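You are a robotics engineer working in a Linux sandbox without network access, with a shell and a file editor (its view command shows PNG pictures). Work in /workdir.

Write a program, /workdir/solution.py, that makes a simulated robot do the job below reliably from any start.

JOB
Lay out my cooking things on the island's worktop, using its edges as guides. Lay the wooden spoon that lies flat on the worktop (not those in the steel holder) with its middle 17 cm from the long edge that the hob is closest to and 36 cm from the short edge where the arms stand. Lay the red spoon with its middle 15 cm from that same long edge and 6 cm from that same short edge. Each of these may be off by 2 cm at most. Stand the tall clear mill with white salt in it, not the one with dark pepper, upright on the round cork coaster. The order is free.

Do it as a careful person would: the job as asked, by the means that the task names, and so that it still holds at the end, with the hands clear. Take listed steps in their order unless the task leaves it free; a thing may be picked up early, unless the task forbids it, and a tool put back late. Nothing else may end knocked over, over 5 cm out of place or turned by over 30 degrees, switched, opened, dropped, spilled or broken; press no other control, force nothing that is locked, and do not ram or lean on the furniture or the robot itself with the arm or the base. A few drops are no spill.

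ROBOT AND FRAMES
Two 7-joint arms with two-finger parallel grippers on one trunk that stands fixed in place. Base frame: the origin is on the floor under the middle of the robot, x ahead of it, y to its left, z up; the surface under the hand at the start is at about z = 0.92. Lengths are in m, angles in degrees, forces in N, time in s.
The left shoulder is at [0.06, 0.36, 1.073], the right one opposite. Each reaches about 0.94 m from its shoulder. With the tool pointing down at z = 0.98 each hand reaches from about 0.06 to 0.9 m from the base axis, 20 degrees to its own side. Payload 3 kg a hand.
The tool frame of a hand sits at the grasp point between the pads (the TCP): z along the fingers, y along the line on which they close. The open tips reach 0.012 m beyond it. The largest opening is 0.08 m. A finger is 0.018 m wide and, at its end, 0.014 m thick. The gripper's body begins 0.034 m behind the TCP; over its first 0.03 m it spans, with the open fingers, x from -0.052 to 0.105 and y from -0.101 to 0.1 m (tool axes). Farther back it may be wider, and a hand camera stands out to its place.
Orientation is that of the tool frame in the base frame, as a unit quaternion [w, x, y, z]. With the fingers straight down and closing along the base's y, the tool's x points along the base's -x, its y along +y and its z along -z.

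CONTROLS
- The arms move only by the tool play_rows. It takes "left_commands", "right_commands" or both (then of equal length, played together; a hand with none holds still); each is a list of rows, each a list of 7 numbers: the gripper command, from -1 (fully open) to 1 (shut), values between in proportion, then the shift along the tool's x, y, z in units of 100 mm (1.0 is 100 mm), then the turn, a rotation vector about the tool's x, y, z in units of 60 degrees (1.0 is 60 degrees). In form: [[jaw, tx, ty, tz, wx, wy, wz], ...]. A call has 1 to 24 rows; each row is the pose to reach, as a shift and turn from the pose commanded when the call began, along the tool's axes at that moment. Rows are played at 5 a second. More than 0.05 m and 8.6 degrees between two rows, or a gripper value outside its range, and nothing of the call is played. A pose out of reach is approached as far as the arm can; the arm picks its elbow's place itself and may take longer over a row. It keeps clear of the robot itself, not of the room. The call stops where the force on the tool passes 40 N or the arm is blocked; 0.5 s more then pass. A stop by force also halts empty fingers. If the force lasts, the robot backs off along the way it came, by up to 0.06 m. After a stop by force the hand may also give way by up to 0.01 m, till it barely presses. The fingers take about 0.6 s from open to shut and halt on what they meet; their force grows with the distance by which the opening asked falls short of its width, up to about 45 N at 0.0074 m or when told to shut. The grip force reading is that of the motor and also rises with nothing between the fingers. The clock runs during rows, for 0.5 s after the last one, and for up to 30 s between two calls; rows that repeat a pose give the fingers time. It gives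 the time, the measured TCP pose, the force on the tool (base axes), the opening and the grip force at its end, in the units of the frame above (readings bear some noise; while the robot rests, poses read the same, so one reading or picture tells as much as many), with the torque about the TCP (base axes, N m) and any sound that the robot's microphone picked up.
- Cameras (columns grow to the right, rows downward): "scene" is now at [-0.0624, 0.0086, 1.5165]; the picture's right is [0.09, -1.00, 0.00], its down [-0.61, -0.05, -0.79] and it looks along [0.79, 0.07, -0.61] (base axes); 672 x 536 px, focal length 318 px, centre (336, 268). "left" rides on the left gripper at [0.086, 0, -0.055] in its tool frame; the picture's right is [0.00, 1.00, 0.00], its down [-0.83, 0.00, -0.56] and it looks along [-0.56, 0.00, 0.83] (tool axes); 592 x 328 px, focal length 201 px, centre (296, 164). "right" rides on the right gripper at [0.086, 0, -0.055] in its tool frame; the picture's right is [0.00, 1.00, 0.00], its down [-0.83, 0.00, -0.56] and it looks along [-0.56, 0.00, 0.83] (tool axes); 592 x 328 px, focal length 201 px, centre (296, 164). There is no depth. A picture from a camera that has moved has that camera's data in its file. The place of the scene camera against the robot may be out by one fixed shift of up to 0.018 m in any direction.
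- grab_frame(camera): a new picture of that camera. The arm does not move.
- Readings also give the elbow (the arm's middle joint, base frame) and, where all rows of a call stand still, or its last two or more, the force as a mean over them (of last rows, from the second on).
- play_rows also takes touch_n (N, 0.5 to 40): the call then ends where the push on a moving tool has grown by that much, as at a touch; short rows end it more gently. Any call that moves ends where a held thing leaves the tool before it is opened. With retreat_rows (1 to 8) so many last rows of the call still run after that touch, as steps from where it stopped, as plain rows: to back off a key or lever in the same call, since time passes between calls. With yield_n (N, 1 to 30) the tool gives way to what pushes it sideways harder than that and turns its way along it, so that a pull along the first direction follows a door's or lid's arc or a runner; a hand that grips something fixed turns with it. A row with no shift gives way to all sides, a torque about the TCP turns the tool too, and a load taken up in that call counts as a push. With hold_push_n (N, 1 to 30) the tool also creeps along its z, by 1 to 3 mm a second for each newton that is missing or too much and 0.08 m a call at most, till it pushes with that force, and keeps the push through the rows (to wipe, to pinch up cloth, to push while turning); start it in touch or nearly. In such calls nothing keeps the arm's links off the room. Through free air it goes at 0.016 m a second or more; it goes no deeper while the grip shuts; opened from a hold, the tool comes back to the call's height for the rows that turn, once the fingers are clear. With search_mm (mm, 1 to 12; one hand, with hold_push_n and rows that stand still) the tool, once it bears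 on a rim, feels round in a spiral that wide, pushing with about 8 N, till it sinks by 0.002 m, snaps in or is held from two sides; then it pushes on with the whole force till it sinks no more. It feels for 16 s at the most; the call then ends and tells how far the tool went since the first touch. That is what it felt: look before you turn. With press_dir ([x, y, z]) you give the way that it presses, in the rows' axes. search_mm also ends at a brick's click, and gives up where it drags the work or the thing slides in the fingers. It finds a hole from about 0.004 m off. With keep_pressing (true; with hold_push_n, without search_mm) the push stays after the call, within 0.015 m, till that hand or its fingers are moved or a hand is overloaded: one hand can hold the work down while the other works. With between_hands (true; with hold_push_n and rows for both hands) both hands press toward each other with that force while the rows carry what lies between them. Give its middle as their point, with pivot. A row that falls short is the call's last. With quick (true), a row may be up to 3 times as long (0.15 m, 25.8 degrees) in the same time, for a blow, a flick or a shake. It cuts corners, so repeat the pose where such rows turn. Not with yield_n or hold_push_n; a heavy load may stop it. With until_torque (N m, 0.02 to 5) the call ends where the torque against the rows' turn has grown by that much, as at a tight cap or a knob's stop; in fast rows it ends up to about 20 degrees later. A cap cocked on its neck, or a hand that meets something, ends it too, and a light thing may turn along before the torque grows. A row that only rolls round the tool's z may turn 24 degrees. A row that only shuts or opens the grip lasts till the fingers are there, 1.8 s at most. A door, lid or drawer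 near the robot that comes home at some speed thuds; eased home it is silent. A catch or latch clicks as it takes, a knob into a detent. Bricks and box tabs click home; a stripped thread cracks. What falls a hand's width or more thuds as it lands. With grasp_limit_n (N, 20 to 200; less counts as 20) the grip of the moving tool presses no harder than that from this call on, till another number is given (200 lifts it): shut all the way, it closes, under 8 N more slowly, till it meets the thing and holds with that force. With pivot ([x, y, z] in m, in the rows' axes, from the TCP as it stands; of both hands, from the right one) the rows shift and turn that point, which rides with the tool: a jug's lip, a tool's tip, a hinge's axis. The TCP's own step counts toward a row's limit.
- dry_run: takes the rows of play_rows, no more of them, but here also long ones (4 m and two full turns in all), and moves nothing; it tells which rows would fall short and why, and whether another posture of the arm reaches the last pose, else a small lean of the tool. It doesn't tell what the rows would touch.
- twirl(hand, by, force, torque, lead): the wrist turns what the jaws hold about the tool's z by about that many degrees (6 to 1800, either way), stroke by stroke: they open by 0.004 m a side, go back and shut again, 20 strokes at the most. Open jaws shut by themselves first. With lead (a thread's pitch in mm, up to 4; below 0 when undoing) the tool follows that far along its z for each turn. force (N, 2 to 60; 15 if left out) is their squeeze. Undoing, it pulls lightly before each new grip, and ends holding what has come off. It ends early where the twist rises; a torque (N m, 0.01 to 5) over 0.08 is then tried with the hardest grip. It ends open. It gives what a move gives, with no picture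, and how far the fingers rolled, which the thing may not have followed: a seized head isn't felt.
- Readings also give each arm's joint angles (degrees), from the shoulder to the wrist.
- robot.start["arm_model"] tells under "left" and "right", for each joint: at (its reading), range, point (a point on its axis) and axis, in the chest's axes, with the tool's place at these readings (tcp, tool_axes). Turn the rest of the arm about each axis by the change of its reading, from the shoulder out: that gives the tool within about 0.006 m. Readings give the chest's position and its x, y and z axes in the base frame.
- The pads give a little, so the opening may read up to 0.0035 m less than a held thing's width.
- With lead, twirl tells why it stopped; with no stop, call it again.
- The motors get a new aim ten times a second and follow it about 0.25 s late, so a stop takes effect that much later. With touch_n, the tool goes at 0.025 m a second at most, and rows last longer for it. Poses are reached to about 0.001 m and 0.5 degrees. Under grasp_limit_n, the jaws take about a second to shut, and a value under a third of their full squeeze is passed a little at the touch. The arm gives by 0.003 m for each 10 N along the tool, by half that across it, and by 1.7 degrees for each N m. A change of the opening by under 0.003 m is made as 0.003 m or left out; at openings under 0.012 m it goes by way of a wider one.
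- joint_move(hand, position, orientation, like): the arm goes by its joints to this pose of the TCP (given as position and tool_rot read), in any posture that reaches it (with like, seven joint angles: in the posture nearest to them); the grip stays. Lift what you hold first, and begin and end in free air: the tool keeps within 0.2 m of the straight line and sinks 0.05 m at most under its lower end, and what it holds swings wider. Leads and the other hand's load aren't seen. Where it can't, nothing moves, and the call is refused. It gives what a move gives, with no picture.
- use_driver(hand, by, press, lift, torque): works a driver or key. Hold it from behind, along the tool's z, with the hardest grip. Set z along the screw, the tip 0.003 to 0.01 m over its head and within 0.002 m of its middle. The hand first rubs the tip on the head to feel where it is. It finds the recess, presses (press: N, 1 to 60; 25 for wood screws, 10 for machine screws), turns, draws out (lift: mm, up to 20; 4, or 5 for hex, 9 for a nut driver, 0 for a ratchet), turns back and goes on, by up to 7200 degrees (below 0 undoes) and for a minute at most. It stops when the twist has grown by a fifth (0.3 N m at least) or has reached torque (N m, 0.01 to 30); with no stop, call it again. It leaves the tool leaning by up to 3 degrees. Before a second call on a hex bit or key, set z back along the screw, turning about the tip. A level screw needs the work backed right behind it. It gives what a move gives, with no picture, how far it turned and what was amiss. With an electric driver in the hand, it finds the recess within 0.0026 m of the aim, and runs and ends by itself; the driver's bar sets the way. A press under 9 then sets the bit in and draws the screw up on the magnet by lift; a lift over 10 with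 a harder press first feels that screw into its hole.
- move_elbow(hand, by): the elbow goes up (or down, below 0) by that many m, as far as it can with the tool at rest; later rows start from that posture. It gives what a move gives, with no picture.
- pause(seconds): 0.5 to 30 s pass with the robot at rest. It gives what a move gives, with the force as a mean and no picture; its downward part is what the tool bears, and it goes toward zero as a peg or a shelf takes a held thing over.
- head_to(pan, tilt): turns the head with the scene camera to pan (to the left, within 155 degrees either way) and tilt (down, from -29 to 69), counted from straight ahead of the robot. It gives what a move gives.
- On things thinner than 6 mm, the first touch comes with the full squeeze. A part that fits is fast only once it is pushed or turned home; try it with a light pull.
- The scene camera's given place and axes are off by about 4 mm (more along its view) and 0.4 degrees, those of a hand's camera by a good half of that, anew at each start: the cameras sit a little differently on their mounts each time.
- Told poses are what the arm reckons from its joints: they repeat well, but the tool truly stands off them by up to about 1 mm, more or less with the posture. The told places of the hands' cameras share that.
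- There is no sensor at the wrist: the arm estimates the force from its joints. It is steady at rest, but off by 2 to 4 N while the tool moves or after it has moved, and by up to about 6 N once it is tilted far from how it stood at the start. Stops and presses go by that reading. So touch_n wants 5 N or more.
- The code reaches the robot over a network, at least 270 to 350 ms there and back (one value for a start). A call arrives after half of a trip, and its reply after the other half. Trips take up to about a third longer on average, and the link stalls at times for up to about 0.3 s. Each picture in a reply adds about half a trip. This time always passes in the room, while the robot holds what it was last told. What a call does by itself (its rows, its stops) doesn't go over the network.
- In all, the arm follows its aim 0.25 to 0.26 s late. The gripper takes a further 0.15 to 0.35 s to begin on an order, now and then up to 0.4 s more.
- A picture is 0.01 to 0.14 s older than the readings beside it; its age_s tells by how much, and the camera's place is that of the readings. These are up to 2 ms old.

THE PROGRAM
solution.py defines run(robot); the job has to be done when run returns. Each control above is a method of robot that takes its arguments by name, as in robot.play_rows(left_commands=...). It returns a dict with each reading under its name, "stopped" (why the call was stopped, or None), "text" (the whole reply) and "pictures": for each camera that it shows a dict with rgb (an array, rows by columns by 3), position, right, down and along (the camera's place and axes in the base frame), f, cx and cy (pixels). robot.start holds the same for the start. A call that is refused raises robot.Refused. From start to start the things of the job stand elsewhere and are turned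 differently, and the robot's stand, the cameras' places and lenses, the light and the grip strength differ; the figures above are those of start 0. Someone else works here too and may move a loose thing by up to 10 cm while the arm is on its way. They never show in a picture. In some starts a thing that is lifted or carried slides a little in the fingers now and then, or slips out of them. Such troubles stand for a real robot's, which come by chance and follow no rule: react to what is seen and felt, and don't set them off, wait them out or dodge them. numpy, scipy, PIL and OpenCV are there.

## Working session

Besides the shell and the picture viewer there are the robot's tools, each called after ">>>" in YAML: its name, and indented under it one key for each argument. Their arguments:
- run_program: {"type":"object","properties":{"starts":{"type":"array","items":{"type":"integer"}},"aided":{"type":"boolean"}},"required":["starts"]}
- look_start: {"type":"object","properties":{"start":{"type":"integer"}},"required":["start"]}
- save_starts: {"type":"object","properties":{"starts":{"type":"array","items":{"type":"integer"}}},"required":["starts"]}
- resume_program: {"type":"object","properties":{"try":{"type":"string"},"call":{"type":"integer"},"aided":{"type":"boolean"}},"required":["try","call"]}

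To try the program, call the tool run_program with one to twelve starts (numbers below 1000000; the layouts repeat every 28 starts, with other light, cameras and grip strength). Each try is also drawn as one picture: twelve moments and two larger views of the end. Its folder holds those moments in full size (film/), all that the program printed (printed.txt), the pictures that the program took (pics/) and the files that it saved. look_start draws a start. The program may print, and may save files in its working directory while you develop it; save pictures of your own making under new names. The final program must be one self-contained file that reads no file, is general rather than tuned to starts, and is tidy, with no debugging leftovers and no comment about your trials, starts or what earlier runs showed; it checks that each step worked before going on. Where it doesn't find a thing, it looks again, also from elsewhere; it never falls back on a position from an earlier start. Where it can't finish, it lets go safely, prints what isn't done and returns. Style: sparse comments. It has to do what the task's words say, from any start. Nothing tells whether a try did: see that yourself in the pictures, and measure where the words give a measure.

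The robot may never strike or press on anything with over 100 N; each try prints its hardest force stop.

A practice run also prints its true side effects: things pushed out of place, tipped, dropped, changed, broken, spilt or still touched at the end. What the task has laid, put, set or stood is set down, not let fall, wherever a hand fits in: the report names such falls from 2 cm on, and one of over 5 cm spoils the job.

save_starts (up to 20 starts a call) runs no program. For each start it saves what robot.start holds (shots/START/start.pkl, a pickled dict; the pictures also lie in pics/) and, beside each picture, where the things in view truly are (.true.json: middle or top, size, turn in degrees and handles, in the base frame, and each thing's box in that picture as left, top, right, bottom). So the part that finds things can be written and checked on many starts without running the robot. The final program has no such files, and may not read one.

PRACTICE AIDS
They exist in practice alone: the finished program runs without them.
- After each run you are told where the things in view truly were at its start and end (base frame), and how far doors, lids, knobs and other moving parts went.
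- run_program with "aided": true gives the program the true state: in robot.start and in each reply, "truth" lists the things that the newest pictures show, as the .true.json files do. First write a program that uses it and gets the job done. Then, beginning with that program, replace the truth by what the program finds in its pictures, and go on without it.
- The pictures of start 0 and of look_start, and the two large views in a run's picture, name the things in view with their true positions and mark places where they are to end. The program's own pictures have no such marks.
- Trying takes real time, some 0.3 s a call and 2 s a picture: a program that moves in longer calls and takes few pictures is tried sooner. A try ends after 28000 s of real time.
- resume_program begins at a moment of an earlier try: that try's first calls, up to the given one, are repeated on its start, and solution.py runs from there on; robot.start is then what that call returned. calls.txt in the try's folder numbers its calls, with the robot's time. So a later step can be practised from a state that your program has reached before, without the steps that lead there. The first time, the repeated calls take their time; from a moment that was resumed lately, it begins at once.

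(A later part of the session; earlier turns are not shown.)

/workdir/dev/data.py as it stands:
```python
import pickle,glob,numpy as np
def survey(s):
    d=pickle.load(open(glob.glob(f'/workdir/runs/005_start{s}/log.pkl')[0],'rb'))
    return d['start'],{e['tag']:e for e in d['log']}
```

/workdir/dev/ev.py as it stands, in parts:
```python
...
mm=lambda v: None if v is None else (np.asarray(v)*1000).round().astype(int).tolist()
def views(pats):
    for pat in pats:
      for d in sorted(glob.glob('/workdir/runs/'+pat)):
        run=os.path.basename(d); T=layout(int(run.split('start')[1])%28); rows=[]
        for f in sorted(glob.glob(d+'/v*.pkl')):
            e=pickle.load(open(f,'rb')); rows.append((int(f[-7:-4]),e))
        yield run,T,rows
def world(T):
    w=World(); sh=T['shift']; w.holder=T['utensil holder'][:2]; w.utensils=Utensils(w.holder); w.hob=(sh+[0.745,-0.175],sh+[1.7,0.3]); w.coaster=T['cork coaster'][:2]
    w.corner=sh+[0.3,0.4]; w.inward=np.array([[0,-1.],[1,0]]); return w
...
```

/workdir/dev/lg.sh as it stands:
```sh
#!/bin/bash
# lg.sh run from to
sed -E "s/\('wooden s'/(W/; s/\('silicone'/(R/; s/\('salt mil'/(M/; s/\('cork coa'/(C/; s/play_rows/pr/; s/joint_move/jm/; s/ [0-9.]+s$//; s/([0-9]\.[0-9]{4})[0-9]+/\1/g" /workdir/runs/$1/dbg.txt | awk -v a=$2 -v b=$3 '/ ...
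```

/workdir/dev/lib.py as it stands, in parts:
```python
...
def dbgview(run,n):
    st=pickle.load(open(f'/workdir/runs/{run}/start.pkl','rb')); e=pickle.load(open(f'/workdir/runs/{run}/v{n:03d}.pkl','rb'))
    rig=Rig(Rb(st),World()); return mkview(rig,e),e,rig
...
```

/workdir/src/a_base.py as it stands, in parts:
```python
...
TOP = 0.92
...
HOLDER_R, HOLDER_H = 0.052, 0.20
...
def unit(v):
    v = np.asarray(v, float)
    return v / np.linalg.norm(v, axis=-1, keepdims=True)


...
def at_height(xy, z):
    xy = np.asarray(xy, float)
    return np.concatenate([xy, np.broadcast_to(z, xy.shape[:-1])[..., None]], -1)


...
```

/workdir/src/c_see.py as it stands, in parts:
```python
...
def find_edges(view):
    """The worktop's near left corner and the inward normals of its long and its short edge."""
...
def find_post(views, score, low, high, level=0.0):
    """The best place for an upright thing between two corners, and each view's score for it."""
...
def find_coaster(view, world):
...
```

```bash
cd /workdir; cat runs/008_start147/printed.txt; dev/lg.sh 008_start147 1 200 210
```

```text
Done.
1 pr left t 2.9 [0.3611, 0.4199, 1.2003] w 0.0801 F [-0.4, -0.3, -1.7] q [-5, -46, -4, 140, -3, 86, -8] 
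2 pr left t 7.0 [0.3194, 0.6198, 1.1991] w 0.0801 F [-0.6, -2.3, -0.6] q [-11, -39, -25, 132, -16, 84, -29] 
3 head_to right t 8.4 [0.2997, -0.6596, 1.1797] w 0.0801 F [0.8, 1.1, 2.4] q [6, -47, -42, 132, -29, 87, -23] 
4 pic scene [(W, [0.511, 0.034, 0.927], 6), (R, [0.647, 0.132, 0.927], 6), (M, [0.998, -0.313, 1.085], 0), (C, [0.375, -0.195, 0.923], 0)]
  find_post [] -> [[0.7019, -0.1415], [0.8011]] 
  find_hob [] -> [[0.75, -0.07], [1.7, 0.29]] 
5 jm right t 13.4 [0.6006, -0.5097, 1.2766] w 0.0801 F [-1.3, 1.5, 0.9] q [4, 2, -43, 113, 89, 101, 65] 
6 pic right [(W, [0.511, 0.034, 0.927], 6), (R, [0.647, 0.132, 0.927], 6), (M, [0.998, -0.313, 1.085], 0), (C, [0.375, -0.195, 0.923], 0)]
7 jm left t 17.5 [0.6974, 0.2245, 1.2745] w 0.0801 F [-1.2, 2.2, -1.0] q [2, 7, -7, 106, 95, 81, 67] 
8 pic left [(W, [0.511, 0.034, 0.927], 6), (R, [0.647, 0.132, 0.927], 6), (M, [0.998, -0.313, 1.085], 0), (C, [0.375, -0.195, 0.923], 0)]
9 jm left t 20.0 [0.5543, 0.1018, 1.41] w 0.0801 F [0.2, 1.3, -1.3] q [-4, -27, 20, 126, 128, 49, 63] 
10 jm left t 21.9 [0.4142, 0.0745, 1.2784] w 0.0801 F [2.0, -0.7, 0.8] q [-11, -60, 48, 146, 161, 18, 58] 
11 pic left [(W, [0.511, 0.034, 0.927], 6), (R, [0.647, 0.132, 0.927], 6), (M, [0.998, -0.313, 1.085], 0), (C, [0.375, -0.195, 0.923], 0)]
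  find_post [] -> [[0.7149, -0.1466], [0.9291, 0.6996, 0.8072]] 
  find_hob [] -> [[0.76, -0.075], [1.72, 0.29]] 
  find_post [] -> [[0.9985, -0.3129], [0.6827, 0.8636, 0.9468, 0.2117]] 
12 pic scene [(W, [0.511, 0.034, 0.927], 6), (R, [0.647, 0.132, 0.927], 6), (M, [0.998, -0.313, 1.085], 0), (C, [0.375, -0.195, 0.923], 0)]
  find_edges [] -> None 
13 jm left t 31.0 [0.4046, 0.1497, 1.309] w 0.0801 F [-0.8, -0.3, -0.3] q [17, -43, 15, 131, -5, 64, -149] 
14 pic left [(W, [0.511, 0.034, 0.927], 6), (R, [0.647, 0.132, 0.927], 6), (M, [0.998, -0.313, 1.085], 0), (C, [0.375, -0.195, 0.923], 0)]
  find_edges [] -> [[0.2904, 0.5063], [[0.0056, -1.0], [1.0, 0.0047]]] 
  find_coaster [] -> [0.3751, -0.1972] 
  spot_coaster [] -> True [0.3751, -0.1972]
  find_spoon ['wooden'] -> [0.5118, 0.0335, 1.5722] 
  find_spoon ['red'] -> [0.6482, 0.1333, 1.5698] 
  miss ['wooden'] -> 0.3352 
  miss ['red'] -> 0.3718 
  next_move [] -> ['red', [0.3511, 0.3567, 1.5755]] 
  plan ['red'] -> [[-0.2165, 0.2316, 0.5962, 1.9736, -0.2478, 0.8417, -1.0609], [0.4997, 0.245, 1.5727], [0.02, -0.1571, -0.0, 1.0, 0.0024]] 
15 jm left t 35.8 [0.6466, 0.1533, 1.0263] w 0.0801 F [-0.5, 0.7, 0.2] q [-11, 13, 33, 113, -13, 48, -61] 
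16 pic left [(W, [0.511, 0.034, 0.927], 6), (R, [0.647, 0.132, 0.927], 6), (M, [0.998, -0.313, 1.085], 0), (C, [0.375, -0.195, 0.923], 0)]
  find_spoon ['red', 0.45] -> [0.6475, 0.1293, 1.5716] 
  sight ['red'] -> 0.0009 
17 pr left t 38.0 [0.6466, 0.1529, 0.9718] w 0.0317 F [0.2, -0.7, -0.7] q [-10, 18, 31, 116, -18, 42, -58] 
18 pic left [(W, [0.511, 0.034, 0.927], 6), (R, [0.647, 0.132, 0.927], 6), (M, [0.998, -0.313, 1.085], 0), (C, [0.375, -0.195, 0.923], 0)]
  find_spoon ['red', 0.45] -> [0.6477, 0.1318, 1.5732] 
  sight ['red'] -> 0.0003 
19 pr left t 39.5 [0.6453, 0.154, 0.9564] w 0.0317 F [-0.4, -0.6, -0.8] q [-9, 19, 30, 117, -19, 40, -57] 
20 pr left t 41.3 [0.6465, 0.1529, 0.9369] w 0.0317 F [-2.5, 1.8, 0.9] q [-8, 21, 29, 117, -21, 38, -55] 
21 pr left t 43.1 [0.6464, 0.1529, 0.9368] w 0.0112 F [-1.9, 1.6, -0.4] q [-8, 21, 29, 117, -21, 38, -55] 
22 pr left t 44.5 [0.6463, 0.1539, 0.9662] w 0.0112 F [-1.3, -1.6, -2.4] q [-9, 18, 30, 116, -18, 41, -57] 
23 pr left t 49.3 [0.3514, 0.3769, 0.9657] w 0.0112 F [-0.1, -1.8, -1.8] q [-17, -40, 17, 171, 15, 49, -104] 
24 pic left [(W, [0.511, 0.034, 0.927], 6), (R, [0.351, 0.356, 0.956], 3), (M, [0.998, -0.313, 1.085], 0), (C, [0.375, -0.195, 0.923], 0)]
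  slide ['red'] -> -0.0 
25 pr left t 51.2 [0.3508, 0.3769, 0.9522] w 0.0112 F [-1.0, -0.2, -1.4] q [-17, -39, 17, 172, 15, 46, -103] 
26 pr left t 53.4 [0.3514, 0.3766, 0.9369] w 0.0112 F [-1.2, -1.1, -0.9] q [-17, -35, 18, 173, 15, 42, -103] stopped in row 6 (left hand): the force on the tool changed by as much as was asked; the commanded po
27 pr left t 54.4 [0.3511, 0.3766, 0.9377] w 0.0112 F [-0.5, -1.0, -2.4] q [-17, -36, 18, 173, 15, 42, -103] 
28 pr left t 56.2 [0.3511, 0.3766, 0.9378] w 0.032 F [-0.6, -1.2, -1.9] q [-17, -36, 18, 173, 15, 42, -103] 
29 pr left t 58.0 [0.3511, 0.3764, 1.0276] w 0.032 F [-0.8, 0.6, -2.4] q [-18, -48, 15, 165, 12, 62, -103] 
30 pr left t 59.4 [0.3511, 0.3762, 1.0276] w 0.0801 F [-1.3, 0.4, -2.3] q [-18, -48, 15, 165, 12, 62, -103] 
31 jm left t 61.8 [0.351, 0.2666, 1.3091] w 0.0801 F [-0.8, 0.6, -3.0] q [16, -61, 5, 141, -6, 70, -160] 
32 pic left [(W, [0.511, 0.034, 0.927], 6), (R, [0.352, 0.356, 0.927], 11), (M, [0.998, -0.313, 1.085], 0), (C, [0.375, -0.195, 0.923], 0)]
  find_edges [] -> [[0.2926, 0.5043], [[0.0032, -1.0], [1.0, 0.0008]]] 
  spot_coaster [] -> True [0.3758, -0.1981]
  find_spoon ['wooden'] -> [0.5125, 0.0322, 1.5724] 
  find_spoon ['red'] -> [0.3499, 0.3589, 1.5819] 
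  miss ['wooden'] -> 0.3341 
  miss ['red'] -> 0.0052 
  next_move [] -> ['wooden', [0.6527, 0.3355, 1.5716]] 
  plan ['wooden'] -> [[0.4411, 0.0511, 0.1579, 2.1353, -0.0099, 0.9559, -0.9646], [0.5826, 0.1838, 1.572], [0.02, -0.0, -0.0, 1.0, 0.0058]] 
33 jm left t 66.8 [0.5122, 0.0517, 1.0228] w 0.0801 F [0.7, 1.8, -0.9] q [24, 3, 11, 122, -1, 55, -55] 
34 pic left [(W, [0.511, 0.034, 0.927], 6), (R, [0.352, 0.356, 0.927], 11), (M, [0.998, -0.313, 1.085], 0), (C, [0.375, -0.195, 0.923], 0)]
  find_spoon ['wooden', 0.45] -> [0.5134, 0.0367, 1.5676] 
  sight ['wooden'] -> 0.0014 
35 pr left t 69.0 [0.5135, 0.0531, 0.9681] w 0.032 F [0.6, 0.1, 0.0] q [24, 7, 11, 126, -2, 47, -54] 
36 pic left [(W, [0.511, 0.034, 0.927], 6), (R, [0.352, 0.356, 0.927], 11), (M, [0.998, -0.313, 1.085], 0), (C, [0.375, -0.195, 0.923], 0)]
  find_spoon ['wooden', 0.45] -> [0.5126, 0.0374, 1.5653] 
  sight ['wooden'] -> 0.0011 
37 pr left t 70.6 [0.5129, 0.0517, 0.9543] w 0.032 F [0.3, 1.3, -0.3] q [24, 9, 11, 126, -2, 46, -55] 
38 pr left t 72.6 [0.5129, 0.052, 0.9325] w 0.0317 F [-1.4, 0.4, 1.1] q [24, 11, 11, 127, -3, 42, -54] 
39 pr left t 74.4 [0.5129, 0.052, 0.9325] w 0.0112 F [-1.5, 0.5, -0.1] q [24, 11, 11, 127, -3, 42, -54] 
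40 pr left t 76.0 [0.5125, 0.0525, 0.9641] w 0.0112 F [-0.9, 0.0, -3.9] q [23, 8, 11, 126, -2, 47, -55] 
41 pr left t 80.3 [0.6515, 0.356, 0.9638] w 0.0112 F [-1.9, -1.8, -2.1] q [2, 14, -2, 116, 1, 49, -90] 
42 pic left [(W, [0.652, 0.338, 0.958], 10), (R, [0.352, 0.356, 0.927], 11), (M, [0.998, -0.313, 1.085], 0), (C, [0.375, -0.195, 0.923], 0)]
  slide ['wooden'] -> 0.0 
43 pr left t 82.2 [0.6529, 0.3555, 0.9479] w 0.0112 F [-0.9, -0.4, 0.9] q [2, 16, -2, 117, 1, 47, -90] 
44 pr left t 84.2 [0.6529, 0.3553, 0.9325] w 0.0112 F [-2.2, -0.7, 3.1] q [2, 18, -2, 117, 1, 46, -90] 
45 pr left t 85.2 [0.6529, 0.3553, 0.9325] w 0.0112 F [-1.4, -1.1, 0.3] q [2, 18, -2, 117, 1, 46, -90] 
46 pr left t 87.0 [0.6529, 0.3553, 0.9325] w 0.0322 F [-1.3, -0.8, 0.5] q [2, 18, -2, 117, 1, 46, -90] 
47 pr left t 88.9 [0.6527, 0.3553, 1.0225] w 0.0322 F [-0.6, 0.2, -1.9] q [2, 10, -2, 112, 0, 57, -90] 
48 pr left t 90.7 [0.6527, 0.3552, 1.0224] w 0.0801 F [-0.7, 0.3, -2.0] q [2, 10, -2, 112, 0, 57, -90] 
49 jm left t 93.8 [0.3524, 0.2647, 1.3084] w 0.0801 F [-0.1, -1.3, -2.6] q [30, -61, -2, 141, -17, 72, -150] 
50 pic left [(W, [0.655, 0.337, 0.927], 11), (R, [0.352, 0.356, 0.927], 11), (M, [0.998, -0.313, 1.085], 0), (C, [0.375, -0.195, 0.923], 0)]
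  find_edges [] -> [[0.2928, 0.5044], [[0.0034, -1.0], [1.0, -0.0017]]] 
  spot_coaster [] -> True [0.3754, -0.1975]
  find_spoon ['wooden'] -> [0.6563, 0.3402, 1.5723] 
  find_spoon ['red'] -> [0.35, 0.3575, 1.5758] 
  miss ['wooden'] -> 0.0059 
  miss ['red'] -> 0.0039 
51 jm left t 100.7 [0.4008, 0.1009, 1.182] w 0.0801 F [-1.9, 1.0, -0.4] q [17, -28, -6, 152, 89, 82, 56] 
52 pic left [(W, [0.655, 0.337, 0.927], 11), (R, [0.352, 0.356, 0.927], 11), (M, [0.998, -0.313, 1.085], 0), (C, [0.375, -0.195, 0.923], 0)]
  spot_coaster [] -> True [0.3747, -0.188]
  best_ways [0.0] -> ['arr(12, 8)', 'arr(12,)'] 
  plan [] -> [1.1285, 0.492, 0.3, [-1.0703, 1.4083, 1.6137, 1.6581, 0.4329, -0.1055, 1.302]] 
53 jm right t 106.8 [0.7722, -0.3687, 1.2028] w 0.0801 F [0.1, 0.5, -1.5] q [-25, 17, 17, 89, 50, 62, 91] 
54 jm right t 108.7 [0.8376, -0.3046, 1.0166] w 0.0801 F [0.8, 0.2, 0.4] q [-42, 48, 53, 92, 40, 29, 82] 
55 jm right t 111.6 [0.8679, -0.4224, 1.1281] w 0.0801 F [0.0, -1.1, 0.5] q [-61, 80, 92, 95, 27, -6, 73] 
56 pic right [(W, [0.655, 0.337, 0.927], 11), (R, [0.352, 0.356, 0.927], 11), (M, [0.998, -0.313, 1.085], 0), (C, [0.375, -0.195, 0.923], 0)]
  find_post [] -> [[0.9993, -0.3135], [0.9659]] 
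  find_post [] -> [[0.9991, -0.3135], [0.6819, 0.8499, 0.9372, 0.9649, 0.9649]] 
  mill_in_place [] -> True 
57 pr right t 115.0 [0.9165, -0.3751, 1.129] w 0.0801 F [1.3, 0.5, 0.5] q [-48, 79, 90, 81, 27, -5, 74] 
58 pic right [(W, [0.655, 0.337, 0.927], 11), (R, [0.352, 0.356, 0.927], 11), (M, [0.998, -0.313, 1.085], 0), (C, [0.375, -0.195, 0.923], 0)]
  find_post [] -> [[0.9996, -0.3148], [0.928]] 
  find_post [] -> [[0.9994, -0.3143], [0.8529, 0.9216, 0.9661, 0.9306, 0.9306]] 
  mill_in_place [] -> True 
59 pr right t 117.5 [0.9525, -0.3399, 1.1286] w 0.0801 F [0.7, -2.4, 1.7] q [-38, 78, 85, 68, 26, -2, 76] 
60 pic right [(W, [0.655, 0.337, 0.927], 11), (R, [0.352, 0.356, 0.927], 11), (M, [0.998, -0.313, 1.085], 0), (C, [0.375, -0.195, 0.923], 0)]
  find_post [] -> [[1.0039, -0.3117], [0.7421]] 
  find_post [] -> [[0.9989, -0.3139], [0.927, 0.9652, 0.9366, 0.7625, 0.7625]] 
  mill_in_place [] -> True 
61 pr right t 120.7 [0.9961, -0.315, 1.1282] w 0.0801 F [-0.9, -0.9, -1.0] q [-19, 78, 74, 39, 24, 10, 86] 
62 pr right t 122.7 [0.996, -0.3147, 1.1283] w 0.0528 F [-0.8, 0.1, -0.8] q [-19, 78, 74, 39, 24, 10, 86] 
63 pr right t 125.2 [0.9888, -0.3142, 1.1481] w 0.0528 F [-0.3, -0.5, -4.8] q [-22, 76, 74, 45, 25, 7, 86] 
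64 pic left [(W, [0.655, 0.337, 0.927], 11), (R, [0.352, 0.356, 0.927], 11), (M, [0.991, -0.313, 1.105], 0), (C, [0.375, -0.195, 0.923], 0)]
65 pic scene [(W, [0.655, 0.337, 0.927], 11), (R, [0.352, 0.356, 0.927], 11), (M, [0.991, -0.313, 1.105], 0), (C, [0.375, -0.195, 0.923], 0)]
66 pic right [(W, [0.655, 0.337, 0.927], 11), (R, [0.352, 0.356, 0.927], 11), (M, [0.991, -0.313, 1.105], 0), (C, [0.375, -0.195, 0.923], 0)]
  see_hold [] -> [[0.9977, -0.3121, 0.9351], ['View', 'View', 'View']] [0.2082, 0.0]
  spot_coaster [] -> True [0.3744, -0.1884]
  best_ways [-0.0] -> [[[0.016, -4.1635, 0.0571, 0.0196, -0.1337, -0.0023, 2.4537, 0.5241]], [4.8736]] 
67 pr right t 129.8 [0.9799, -0.3009, 1.1483] w 0.0528 F [0.3, -1.7, -5.6] q [-25, 75, 77, 51, 26, 7, 83] 
68 pic left [(W, [0.655, 0.337, 0.927], 11), (R, [0.352, 0.356, 0.927], 11), (M, [0.982, -0.299, 1.105], 1), (C, [0.375, -0.195, 0.923], 0)]
69 pic scene [(W, [0.655, 0.337, 0.927], 11), (R, [0.352, 0.356, 0.927], 11), (M, [0.982, -0.299, 1.105], 1), (C, [0.375, -0.195, 0.923], 0)]
70 pic right [(W, [0.655, 0.337, 0.927], 11), (R, [0.352, 0.356, 0.927], 11), (M, [0.982, -0.299, 1.105], 1), (C, [0.375, -0.195, 0.923], 0)]
  see_hold [] -> [[0.9896, -0.2967, 0.9383], ['View', 'View', 'View']] [0.2082, 0.0]
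  spot_coaster [] -> True [0.3744, -0.1879]
71 pr right t 137.7 [0.8612, -0.3446, 1.1484] w 0.0528 F [-1.0, -0.3, -3.3] q [-56, 72, 83, 82, 25, 35, 82] 
72 pic left [(W, [0.655, 0.337, 0.927], 11), (R, [0.352, 0.356, 0.927], 11), (M, [0.863, -0.342, 1.105], 0), (C, [0.375, -0.195, 0.923], 0)]
73 pic scene [(W, [0.655, 0.337, 0.927], 11), (R, [0.352, 0.356, 0.927], 11), (M, [0.863, -0.342, 1.105], 0), (C, [0.375, -0.195, 0.923], 0)]
74 pic right [(W, [0.655, 0.337, 0.927], 11), (R, [0.352, 0.356, 0.927], 11), (M, [0.863, -0.342, 1.105], 0), (C, [0.375, -0.195, 0.923], 0)]
  see_hold [] -> [[0.8675, -0.3385, 0.9401], ['View', 'View', 'View']] [0.2082, 0.0]
  spot_coaster [] -> True [0.3745, -0.1877]
75 pr right t 143.4 [0.8094, -0.3625, 1.1497] w 0.0525 F [-1.9, 0.0, 2.5] q [-63, 72, 84, 86, 23, 50, 84] stopped in row 7 (right hand): the force on the tool changed by as much as was asked; the commanded pose
76 pic left [(W, [0.655, 0.337, 0.927], 11), (R, [0.352, 0.356, 0.927], 11), (M, [0.812, -0.355, 1.085], 1), (C, [0.375, -0.195, 0.923], 0)]
77 pic scene [(W, [0.655, 0.337, 0.927], 11), (R, [0.352, 0.356, 0.927], 11), (M, [0.812, -0.355, 1.085], 1), (C, [0.375, -0.195, 0.923], 0)]
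78 pic right [(W, [0.655, 0.337, 0.927], 11), (R, [0.352, 0.356, 0.927], 11), (M, [0.812, -0.355, 1.085], 1), (C, [0.375, -0.195, 0.923], 0)]
  see_hold [] -> [[0.819, -0.3522, 0.9193], ['View', 'View', 'View']] [0.2306, 0.039]
  spot_coaster [] -> True [0.3744, -0.1882]
79 pr right t 147.6 [0.8099, -0.363, 1.1691] w 0.052 F [-2.1, -0.5, -4.5] q [-62, 69, 83, 84, 23, 51, 86] 
80 pic left [(W, [0.655, 0.337, 0.927], 11), (R, [0.352, 0.356, 0.927], 11), (M, [0.813, -0.357, 1.088], 2), (C, [0.375, -0.195, 0.923], 0)]
81 pic scene [(W, [0.655, 0.337, 0.927], 11), (R, [0.352, 0.356, 0.927], 11), (M, [0.813, -0.357, 1.088], 2), (C, [0.375, -0.195, 0.923], 0)]
82 pic right [(W, [0.655, 0.337, 0.927], 11), (R, [0.352, 0.356, 0.927], 11), (M, [0.813, -0.357, 1.088], 2), (C, [0.375, -0.195, 0.923], 0)]
  see_hold [] -> [[0.8149, -0.3589, 0.9217], ['View', 'View', 'View']] [0.2471, 0.0]
  spot_coaster [] -> True [0.3745, -0.1879]
83 pr right t 151.5 [0.8098, -0.363, 1.1878] w 0.052 F [-1.0, -0.5, -4.7] q [-62, 68, 84, 84, 24, 51, 87] 
84 pic left [(W, [0.655, 0.337, 0.927], 11), (R, [0.352, 0.356, 0.927], 11), (M, [0.813, -0.355, 1.107], 0), (C, [0.375, -0.195, 0.923], 0)]
85 pic scene [(W, [0.655, 0.337, 0.927], 11), (R, [0.352, 0.356, 0.927], 11), (M, [0.813, -0.355, 1.107], 0), (C, [0.375, -0.195, 0.923], 0)]
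86 pic right [(W, [0.655, 0.337, 0.927], 11), (R, [0.352, 0.356, 0.927], 11), (M, [0.813, -0.355, 1.107], 0), (C, [0.375, -0.195, 0.923], 0)]
  see_hold [] -> [[0.8158, -0.3528, 0.939], ['View', 'View', 'View']] [0.2471, 0.0]
  spot_coaster [] -> True [0.3745, -0.1881]
  best_ways [-0.0] -> [[[0.0135, -1.5326, 0.0226, 0.0735, -0.062, -0.2991, 2.6988, -0.0782]], [3.5964]] 
87 pr right t 156.0 [0.8103, -0.3749, 1.1883] w 0.052 F [-1.8, 0.7, 0.5] q [-62, 69, 84, 81, 24, 54, 87] stopped in row 2 (right hand): the force on the tool changed by as much as was asked; the commanded pose 
88 pic left [(W, [0.655, 0.337, 0.927], 11), (R, [0.352, 0.356, 0.927], 11), (M, [0.815, -0.362, 1.085], 0), (C, [0.375, -0.195, 0.923], 0)]
89 pic scene [(W, [0.655, 0.337, 0.927], 11), (R, [0.352, 0.356, 0.927], 11), (M, [0.815, -0.362, 1.085], 0), (C, [0.375, -0.195, 0.923], 0)]
90 pic right [(W, [0.655, 0.337, 0.927], 11), (R, [0.352, 0.356, 0.927], 11), (M, [0.815, -0.362, 1.085], 0), (C, [0.375, -0.195, 0.923], 0)]
  see_hold [] -> [[0.8191, -0.3572, 0.9146], ['View', 'View', 'View']] [0.274, 0.0373]
  spot_coaster [] -> True [0.3745, -0.1878]
91 pr right t 161.0 [0.8103, -0.3749, 1.2125] w 0.052 F [-1.2, 0.2, -1.4] q [-62, 66, 84, 79, 24, 56, 90] 
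92 pic left [(W, [0.655, 0.337, 0.927], 11), (R, [0.352, 0.356, 0.927], 11), (M, [0.815, -0.364, 1.085], 0), (C, [0.375, -0.195, 0.923], 0)]
93 pic scene [(W, [0.655, 0.337, 0.927], 11), (R, [0.352, 0.356, 0.927], 11), (M, [0.815, -0.364, 1.085], 0), (C, [0.375, -0.195, 0.923], 0)]
94 pic right [(W, [0.655, 0.337, 0.927], 11), (R, [0.352, 0.356, 0.927], 11), (M, [0.815, -0.364, 1.085], 0), (C, [0.375, -0.195, 0.923], 0)]
  see_hold [] -> [[0.8176, -0.359, 0.917], ['View', 'View', 'View']] [0.2955, 0.065]
  spot_coaster [] -> True [0.3744, -0.1879]
95 pr right t 164.9 [0.811, -0.376, 1.2348] w 0.052 F [-2.1, 0.9, -4.4] q [-60, 63, 83, 76, 23, 57, 93] 
96 pic left [(W, [0.655, 0.337, 0.927], 11), (R, [0.352, 0.356, 0.927], 11), (M, [0.813, -0.369, 1.107], 2), (C, [0.375, -0.195, 0.923], 0)]
97 pic scene [(W, [0.655, 0.337, 0.927], 11), (R, [0.352, 0.356, 0.927], 11), (M, [0.813, -0.369, 1.107], 2), (C, [0.375, -0.195, 0.923], 0)]
98 pic right [(W, [0.655, 0.337, 0.927], 11), (R, [0.352, 0.356, 0.927], 11), (M, [0.813, -0.369, 1.107], 2), (C, [0.375, -0.195, 0.923], 0)]
  see_hold [] -> [[0.8149, -0.37, 0.9365], ['View', 'View', 'View']] [0.2955, 0.065]
  spot_coaster [] -> True [0.3745, -0.1881]
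  best_ways [-0.065] -> [[[0.0991, -2.6241, 0.3291, 0.039, -0.0017, -0.0081, 2.4784, -0.0684]], [4.4239]] 
99 pr right t 172.4 [0.7254, -0.4243, 1.2365] w 0.052 F [-2.2, 1.1, -3.7] q [-66, 66, 85, 72, 20, 85, 93] 
100 pic left [(W, [0.655, 0.337, 0.927], 11), (R, [0.352, 0.356, 0.927], 11), (M, [0.726, -0.417, 1.109], 2), (C, [0.375, -0.195, 0.923], 0)]
101 pic scene [(W, [0.655, 0.337, 0.927], 11), (R, [0.352, 0.356, 0.927], 11), (M, [0.726, -0.417, 1.109], 2), (C, [0.375, -0.195, 0.923], 0)]
102 pic right [(W, [0.655, 0.337, 0.927], 11), (R, [0.352, 0.356, 0.927], 11), (M, [0.726, -0.417, 1.109], 2), (C, [0.375, -0.195, 0.923], 0)]
  see_hold [] -> [[0.7275, -0.4176, 0.9408], ['View', 'View', 'View']] [0.2955, 0.065]
  spot_coaster [] -> True [0.3744, -0.1883]
103 pr right t 177.8 [0.6746, -0.3819, 1.235] w 0.052 F [-1.8, 0.7, -4.3] q [-68, 66, 88, 78, 20, 93, 92] 
104 pic left [(W, [0.655, 0.337, 0.927], 11), (R, [0.352, 0.356, 0.927], 11), (M, [0.673, -0.375, 1.107], 2), (C, [0.375, -0.195, 0.923], 0)]
105 pic scene [(W, [0.655, 0.337, 0.927], 11), (R, [0.352, 0.356, 0.927], 11), (M, [0.673, -0.375, 1.107], 2), (C, [0.375, -0.195, 0.923], 0)]
106 pic right [(W, [0.655, 0.337, 0.927], 11), (R, [0.352, 0.356, 0.927], 11), (M, [0.673, -0.375, 1.107], 2), (C, [0.375, -0.195, 0.923], 0)]
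  see_hold [] -> [[0.676, -0.3809, 0.9399], ['View', 'View', 'View']] [0.2955, 0.065]
  spot_coaster [] -> True [0.3744, -0.1879]
107 pr right t 181.7 [0.6597, -0.3691, 1.2356] w 0.0523 F [-2.9, 0.5, 1.1] q [-68, 66, 88, 79, 20, 96, 92] stopped in row 3 (right hand): the force on the tool changed by as much as was asked; the commanded pos
108 pic left [(W, [0.655, 0.337, 0.927], 11), (R, [0.352, 0.356, 0.927], 11), (M, [0.664, -0.375, 1.085], 1), (C, [0.375, -0.195, 0.923], 0)]
109 pic scene [(W, [0.655, 0.337, 0.927], 11), (R, [0.352, 0.356, 0.927], 11), (M, [0.664, -0.375, 1.085], 1), (C, [0.375, -0.195, 0.923], 0)]
110 pic right [(W, [0.655, 0.337, 0.927], 11), (R, [0.352, 0.356, 0.927], 11), (M, [0.664, -0.375, 1.085], 1), (C, [0.375, -0.195, 0.923], 0)]
  see_hold [] -> [[0.6694, -0.3823, 0.917], ['View', 'View', 'View']] [0.319, 0.0]
  spot_coaster [] -> True [0.3745, -0.1879]
111 pr right t 185.8 [0.6599, -0.3692, 1.2584] w 0.0523 F [-2.9, 0.3, -2.8] q [-67, 66, 89, 78, 23, 96, 94] 
112 pic left [(W, [0.655, 0.337, 0.927], 11), (R, [0.352, 0.356, 0.927], 11), (M, [0.661, -0.367, 1.108], 3), (C, [0.375, -0.195, 0.923], 0)]
113 pic scene [(W, [0.655, 0.337, 0.927], 11), (R, [0.352, 0.356, 0.927], 11), (M, [0.661, -0.367, 1.108], 3), (C, [0.375, -0.195, 0.923], 0)]
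114 pic right [(W, [0.655, 0.337, 0.927], 11), (R, [0.352, 0.356, 0.927], 11), (M, [0.661, -0.367, 1.108], 3), (C, [0.375, -0.195, 0.923], 0)]
  see_hold [] -> [[0.663, -0.3652, 0.9396], ['View', 'View', 'View']] [0.319, 0.0]
  spot_coaster [] -> True [0.3745, -0.1879]
  best_ways [-0.0] -> [[[0.0469, -2.7576, 0.0555, 0.036, -0.0308, -0.0818, 2.5084, -0.2435]], [4.1489]] 
115 pr right t 191.2 [0.6161, -0.3865, 1.2594] w 0.0523 F [-3.0, 2.4, -5.7] q [-75, 67, 92, 86, 24, 98, 93] 
116 pic left [(W, [0.655, 0.337, 0.927], 11), (R, [0.352, 0.356, 0.927], 11), (M, [0.616, -0.382, 1.109], 4), (C, [0.375, -0.195, 0.923], 0)]
117 pic scene [(W, [0.655, 0.337, 0.927], 11), (R, [0.352, 0.356, 0.927], 11), (M, [0.616, -0.382, 1.109], 4), (C, [0.375, -0.195, 0.923], 0)]
118 pic right [(W, [0.655, 0.337, 0.927], 11), (R, [0.352, 0.356, 0.927], 11), (M, [0.616, -0.382, 1.109], 4), (C, [0.375, -0.195, 0.923], 0)]
  see_hold [] -> [[0.62, -0.3826, 0.9394], ['View', 'View', 'View']] [0.319, 0.0]
  spot_coaster [] -> True [0.3749, -0.1877]
119 pr right t 196.4 [0.562, -0.3538, 1.2586] w 0.0523 F [-2.7, 3.2, -4.0] q [-76, 66, 93, 92, 25, 105, 92] 
120 pic left [(W, [0.655, 0.337, 0.927], 11), (R, [0.352, 0.356, 0.927], 11), (M, [0.562, -0.35, 1.108], 4), (C, [0.375, -0.195, 0.923], 0)]
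121 pic scene [(W, [0.655, 0.337, 0.927], 11), (R, [0.352, 0.356, 0.927], 11), (M, [0.562, -0.35, 1.108], 4), (C, [0.375, -0.195, 0.923], 0)]
122 pic right [(W, [0.655, 0.337, 0.927], 11), (R, [0.352, 0.356, 0.927], 11), (M, [0.562, -0.35, 1.108], 4), (C, [0.375, -0.195, 0.923], 0)]
  see_hold [] -> [[0.5642, -0.3497, 0.9393], ['View', 'View', 'View']] [0.319, 0.0]
  spot_coaster [] -> True [0.3745, -0.1879]
123 pr right t 202.3 [0.4979, -0.3073, 1.2584] w 0.0523 F [-1.2, 0.2, -2.2] q [-78, 66, 98, 103, 25, 107, 92] 
124 pic left [(W, [0.655, 0.337, 0.927], 11), (R, [0.352, 0.356, 0.927], 11), (M, [0.497, -0.304, 1.108], 3), (C, [0.375, -0.195, 0.923], 0)]
125 pic scene [(W, [0.655, 0.337, 0.927], 11), (R, [0.352, 0.356, 0.927], 11), (M, [0.497, -0.304, 1.108], 3), (C, [0.375, -0.195, 0.923], 0)]
126 pic right [(W, [0.655, 0.337, 0.927], 11), (R, [0.352, 0.356, 0.927], 11), (M, [0.497, -0.304, 1.108], 3), (C, [0.375, -0.195, 0.923], 0)]
  see_hold [] -> [[0.498, -0.3046, 0.9401], ['View', 'View', 'View']] [0.319, 0.0]
  spot_coaster [] -> True [0.3746, -0.1879]
127 pr right t 208.2 [0.4343, -0.2579, 1.2592] w 0.0523 F [-2.8, 1.5, -3.9] q [-78, 66, 101, 112, 27, 108, 91] 
128 pic left [(W, [0.655, 0.337, 0.927], 11), (R, [0.352, 0.356, 0.927], 11), (M, [0.433, -0.255, 1.109], 3), (C, [0.375, -0.195, 0.923], 0)]
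129 pic scene [(W, [0.655, 0.337, 0.927], 11), (R, [0.352, 0.356, 0.927], 11), (M, [0.433, -0.255, 1.109], 3), (C, [0.375, -0.195, 0.923], 0)]
130 pic right [(W, [0.655, 0.337, 0.927], 11), (R, [0.352, 0.356, 0.927], 11), (M, [0.433, -0.255, 1.109], 3), (C, [0.375, -0.195, 0.923], 0)]
  see_hold [] -> [[0.4301, -0.2543, 0.9424], ['View', 'View', 'View']] [0.319, 0.0]
  spot_coaster [] -> True [0.3744, -0.1882]
131 pr right t 214.4 [0.379, -0.1917, 1.2585] w 0.0523 F [-0.7, -0.1, -3.0] q [-81, 64, 107, 125, 31, 97, 88] 
132 pic left [(W, [0.655, 0.337, 0.927], 11), (R, [0.352, 0.356, 0.927], 11), (M, [0.378, -0.189, 1.108], 3), (C, [0.375, -0.195, 0.923], 0)]
133 pic scene [(W, [0.655, 0.337, 0.927], 11), (R, [0.352, 0.356, 0.927], 11), (M, [0.378, -0.189, 1.109], 3), (C, [0.375, -0.195, 0.923], 0)]
134 pic right [(W, [0.655, 0.337, 0.927], 11), (R, [0.352, 0.356, 0.927], 11), (M, [0.378, -0.189, 1.109], 3), (C, [0.375, -0.195, 0.923], 0)]
  see_hold [] -> [[0.3719, -0.1873, 0.9414], ['View', 'View', 'View']] [0.319, 0.0]
  spot_coaster [] -> True [0.3742, -0.1894]
135 pr right t 219.9 [0.3787, -0.1919, 1.2422] w 0.0523 F [-2.4, 0.6, -2.9] q [-82, 64, 106, 126, 30, 97, 86] stopped in row 14 (right hand): the force on the tool changed by as much as was asked; the commanded
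136 pr right t 221.9 [0.3787, -0.1919, 1.2422] w 0.0801 F [-2.3, 0.5, 0.2] q [-81, 64, 106, 126, 30, 97, 86] 
137 pr right t 225.1 [0.4666, -0.2854, 1.2423] w 0.0801 F [-1.8, 1.9, 1.3] q [-75, 66, 97, 104, 24, 113, 90] 
138 pic left [(W, [0.655, 0.337, 0.927], 11), (R, [0.352, 0.356, 0.927], 11), (M, [0.371, -0.182, 1.091], 0), (C, [0.375, -0.195, 0.923], 0)]
139 pic scene [(W, [0.655, 0.337, 0.927], 11), (R, [0.352, 0.356, 0.927], 11), (M, [0.371, -0.182, 1.091], 0), (C, [0.375, -0.195, 0.923], 0)]
140 pic right [(W, [0.655, 0.337, 0.927], 11), (R, [0.352, 0.356, 0.927], 11), (M, [0.371, -0.182, 1.091], 0), (C, [0.375, -0.195, 0.923], 0)]
  find_post [0.006] -> [[0.3713, -0.1837], [0.9719, 0.861, 0.8496]] 
  find_coaster [] -> None 
  find_coaster [] -> None 
  spot_coaster [] -> True [0.3768, -0.1964]
  stands_on_coaster [] -> True 
141 jm left t 233.0 [0.3525, 0.2646, 1.3084] w 0.0801 F [-1.1, -0.5, -3.2] q [36, -61, -5, 141, -21, 74, -146] 
142 pic left [(W, [0.655, 0.337, 0.927], 11), (R, [0.352, 0.356, 0.927], 11), (M, [0.371, -0.182, 1.091], 0), (C, [0.375, -0.195, 0.923], 0)]
  find_edges [] -> [[0.2926, 0.5041], [[0.0049, -1.0], [1.0, -0.0]]] 
  spot_coaster [] -> True [0.3753, -0.1984]
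  find_spoon ['wooden'] -> [0.6567, 0.3406, 1.5726] 
  find_spoon ['red'] -> [0.3499, 0.3589, 1.5801] 
  miss ['wooden'] -> 0.0063 
  miss ['red'] -> 0.0053 
```

```bash
cd /workdir; cat dev/lib.py; sed -n 1,60p dev/ev.py
```

```text
import sys,time,pickle,glob; sys.path.insert(0,'/workdir/dev')
exec(''.join(open('/workdir/src/'+n+'.py').read() for n in ['a_base','b_world','c_see','d_hand','e_look','f_spoons','g_mill','h_run']))
from data import *; from lay import layout; from mont import mont
np.set_printoptions(precision=3,suppress=True,linewidth=200)
class Rb:
    def __init__(s,st): s.start=st
def mkview(rig,e):
    rig.now=e['now']; return View(e['pic'],e['cam'],rig)
def dbgview(run,n):
    st=pickle.load(open(f'/workdir/runs/{run}/start.pkl','rb')); e=pickle.load(open(f'/workdir/runs/{run}/v{n:03d}.pkl','rb'))
    rig=Rig(Rb(st),World()); return mkview(rig,e),e,rig
def tr(e,name):
    return [t for t in e['truth'] if t['name']==name and (name!='wooden spoon' or t['centre'][2]<1.02)][0]
def bgr(e): return e['pic']['rgb'][:,:,::-1].copy()
def gray(m): return cv2.cvtColor((np.clip(m,0,1)*255).astype(np.uint8),cv2.COLOR_GRAY2BGR)
def dots(im,v,P,c):
    for u in v.project(P.reshape(-1,3))[0]:
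        if np.abs(u).max()<2000: cv2.circle(im,tuple(u.round().astype(int).tolist()),1,c,-1)
exec(open('/workdir/dev/lib.py').read())
import os,re
mm=lambda v: None if v is None else (np.asarray(v)*1000).round().astype(int).tolist()
def views(pats):
    for pat in pats:
      for d in sorted(glob.glob('/workdir/runs/'+pat)):
        run=os.path.basename(d); T=layout(int(run.split('start')[1])%28); rows=[]
        for f in sorted(glob.glob(d+'/v*.pkl')):
            e=pickle.load(open(f,'rb')); rows.append((int(f[-7:-4]),e))
        yield run,T,rows
def world(T):
    w=World(); sh=T['shift']; w.holder=T['utensil holder'][:2]; w.utensils=Utensils(w.holder); w.hob=(sh+[0.745,-0.175],sh+[1.7,0.3]); w.coaster=T['cork coaster'][:2]
    w.corner=sh+[0.3,0.4]; w.inward=np.array([[0,-1.],[1,0]]); return w
if __name__=='__main__':
  mode=sys.argv[1]
  for run,T,rows in views(sys.argv[2:]):
    w=world(T); out=[]
    for n,e in rows:
        p=np.array(e['now'][e['cam']+'_position']) if e['cam']!='scene' else None
        if mode=='mill' and e['cam']=='right':
            try: c=np.array(tr(e,'salt mill')['centre'])
            except IndexError: continue
            d=np.linalg.norm(c[:2]-p[:2])
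            if d>0.19 or c[0]<0.62 or len(out)>5: continue
            v,_,_=dbgview(run,n); v.hide_post(w.holder,HOLDER_R+.004,0,HOLDER_H)
            m,sc=find_post([v],salt_score,c[:2]-0.13,c[:2]+0.13); u=unit(c[:2]-p[:2]); er=m-c[:2]
            out.append('%d:%s %.2f'%(d*100+.5,mm([er@u,er@[-u[1],u[0]]]),sc[0]))
        if mode=='hover' and e['cam']=='left' and p[2]<1.05 and len(out)<7:
            name=min((('wooden','wooden spoon'),('red','silicone spoon')),key=lambda a:np.linalg.norm(tr(e,a[1])['centre'][:2]-p[:2]) if any(t['name']==a[1] and t['centre'][2]<1 for t in e['truth']) else 9)
            v,_,_=dbgview(run,n); pl=find_spoon(v,name[0],w,0.45); c=tr(e,name[1])['centre']
            out.append('%s%d:%s'%(name[0][0],(p[2]-.933)*100,None if pl is None else mm(pl[:2]-c[:2])))
        if mode=='top' and e['cam']=='left' and p[2]>1.3 and len(out)<2:
            v,_,_=dbgview(run,n); ed=find_edges(v); w.corner,w.inward=ed; o=[]
            for a,b in (('wooden','wooden spoon'),('red','silicone spoon')):
                pl=find_spoon(v,a,w); c=np.array(tr(e,b)['centre'][:2])-T['shift']
                o.append(None if pl is None else mm(w.from_edges(pl[:2])-[0.4-c[1],c[0]-0.3]))
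            out.append('%s %s'%(mm(ed[0]-T['shift']-[0.3,0.4]),o))
    print(run[-3:],' | '.join(out))
```

```bash
cd /workdir; export OMP_NUM_THREADS=1 OPENBLAS_NUM_THREADS=1; cat > dev/ev3.py <<'E'
exec(open('/workdir/dev/ev.py').read().split("if __name__")[0])
for run,T,rows in views(sys.argv[1:]):
    w=world(T); out=[]
    n,e=rows[0]; v,_,_=dbgview(run,n); ed=find_edges(v)
    out.append('front edges %s'%(None if ed is None else mm(ed[0]-T['shift']-[0.3,0.4])))
    rough,_=find_post([v],holder_score,(0.45,-0.7),(1.1,0.3))
    err,sight=at_height(w.holder-rough,0),unit(at_height(rough,TOP+HOLDER_H)-v.eye); he=err-sight*(sight@err)
    v.eye+=he; c=find_coaster(v,w); out.append('scene %s'%(None if c is None else mm(c-w.coaster)))
    top=side=None
    for n,e in rows:
        if e['cam']!='left': continue
        p=np.array(e['now']['left_position'])
        if p[2]>1.3 and top is None:
            v,_,_=dbgview(run,n); top=find_coaster(v,w)
        if top is not None and side is None and 1.14<p[2]<1.25:
            v,_,_=dbgview(run,n); side=find_coaster(v,w)
    out.append('top %s side %s'%(None if top is None else mm(top-w.coaster),None if side is None else mm(side-w.coaster)))
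    print(run,' | '.join(out))
E
python3 dev/ev3.py '00[5678]*'
```

```text
Traceback (most recent call last):
  File "/workdir/dev/ev3.py", line 4, in <module>
    n,e=rows[0]; v,_,_=dbgview(run,n); ed=find_edges(v)
        ~~~~^^^
IndexError: list index out of range
```

```bash
cd /workdir; export OMP_NUM_THREADS=1 OPENBLAS_NUM_THREADS=1; sed -i 's/    w=world(T); out=\[\]/    w=world(T); out=[]\n    if not rows: continue/' dev/ev3.py; python3 dev/ev3.py '00[5678]*'
```

```text
006_start112 front edges [-33, -3] | scene [-2, -1] | top [-2, -1] side [1, 2]
007_start145 front edges [-31, -3] | scene [-4, 1] | top [-2, 6] side [-1, 1]
007_start147 front edges [-30, -15] | scene [2, -2] | top [0, -2] side [0, 7]
007_start148 front edges [-39, -10] | scene [-4, 1] | top [0, 4] side [2, -2]
007_start149 front edges [-37, -8] | scene [-5, 2] | top [1, -2] side [-3, 1]
007_start151 front edges [-22, -6] | scene [0, 1] | top [0, 1] side [-1, 3]
007_start152 front edges [-37, -5] | scene [-2, 1] | top [-4, 6] side [3, 2]
007_start159 front edges [-33, -16] | scene [-3, 1] | top [1, 3] side [5, -1]
007_start163 front edges [-35, -3] | scene [-6, -1] | top [2, 5] side [4, -3]
008_start145 front edges [-31, -2] | scene [-3, 1] | top [-1, 7] side [0, 1]
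008_start147 front edges [-30, -15] | scene [2, -2] | top [0, -2] side [0, 7]
008_start148 front edges [-39, -10] | scene [-4, 1] | top [1, 4] side [2, -2]
008_start151 front edges [-22, -6] | scene [0, 1] | top [-1, 1] side [-1, 4]
008_start163 front edges [-35, -3] | scene [-3, -2] | top [1, 6] side [4, -4]
```

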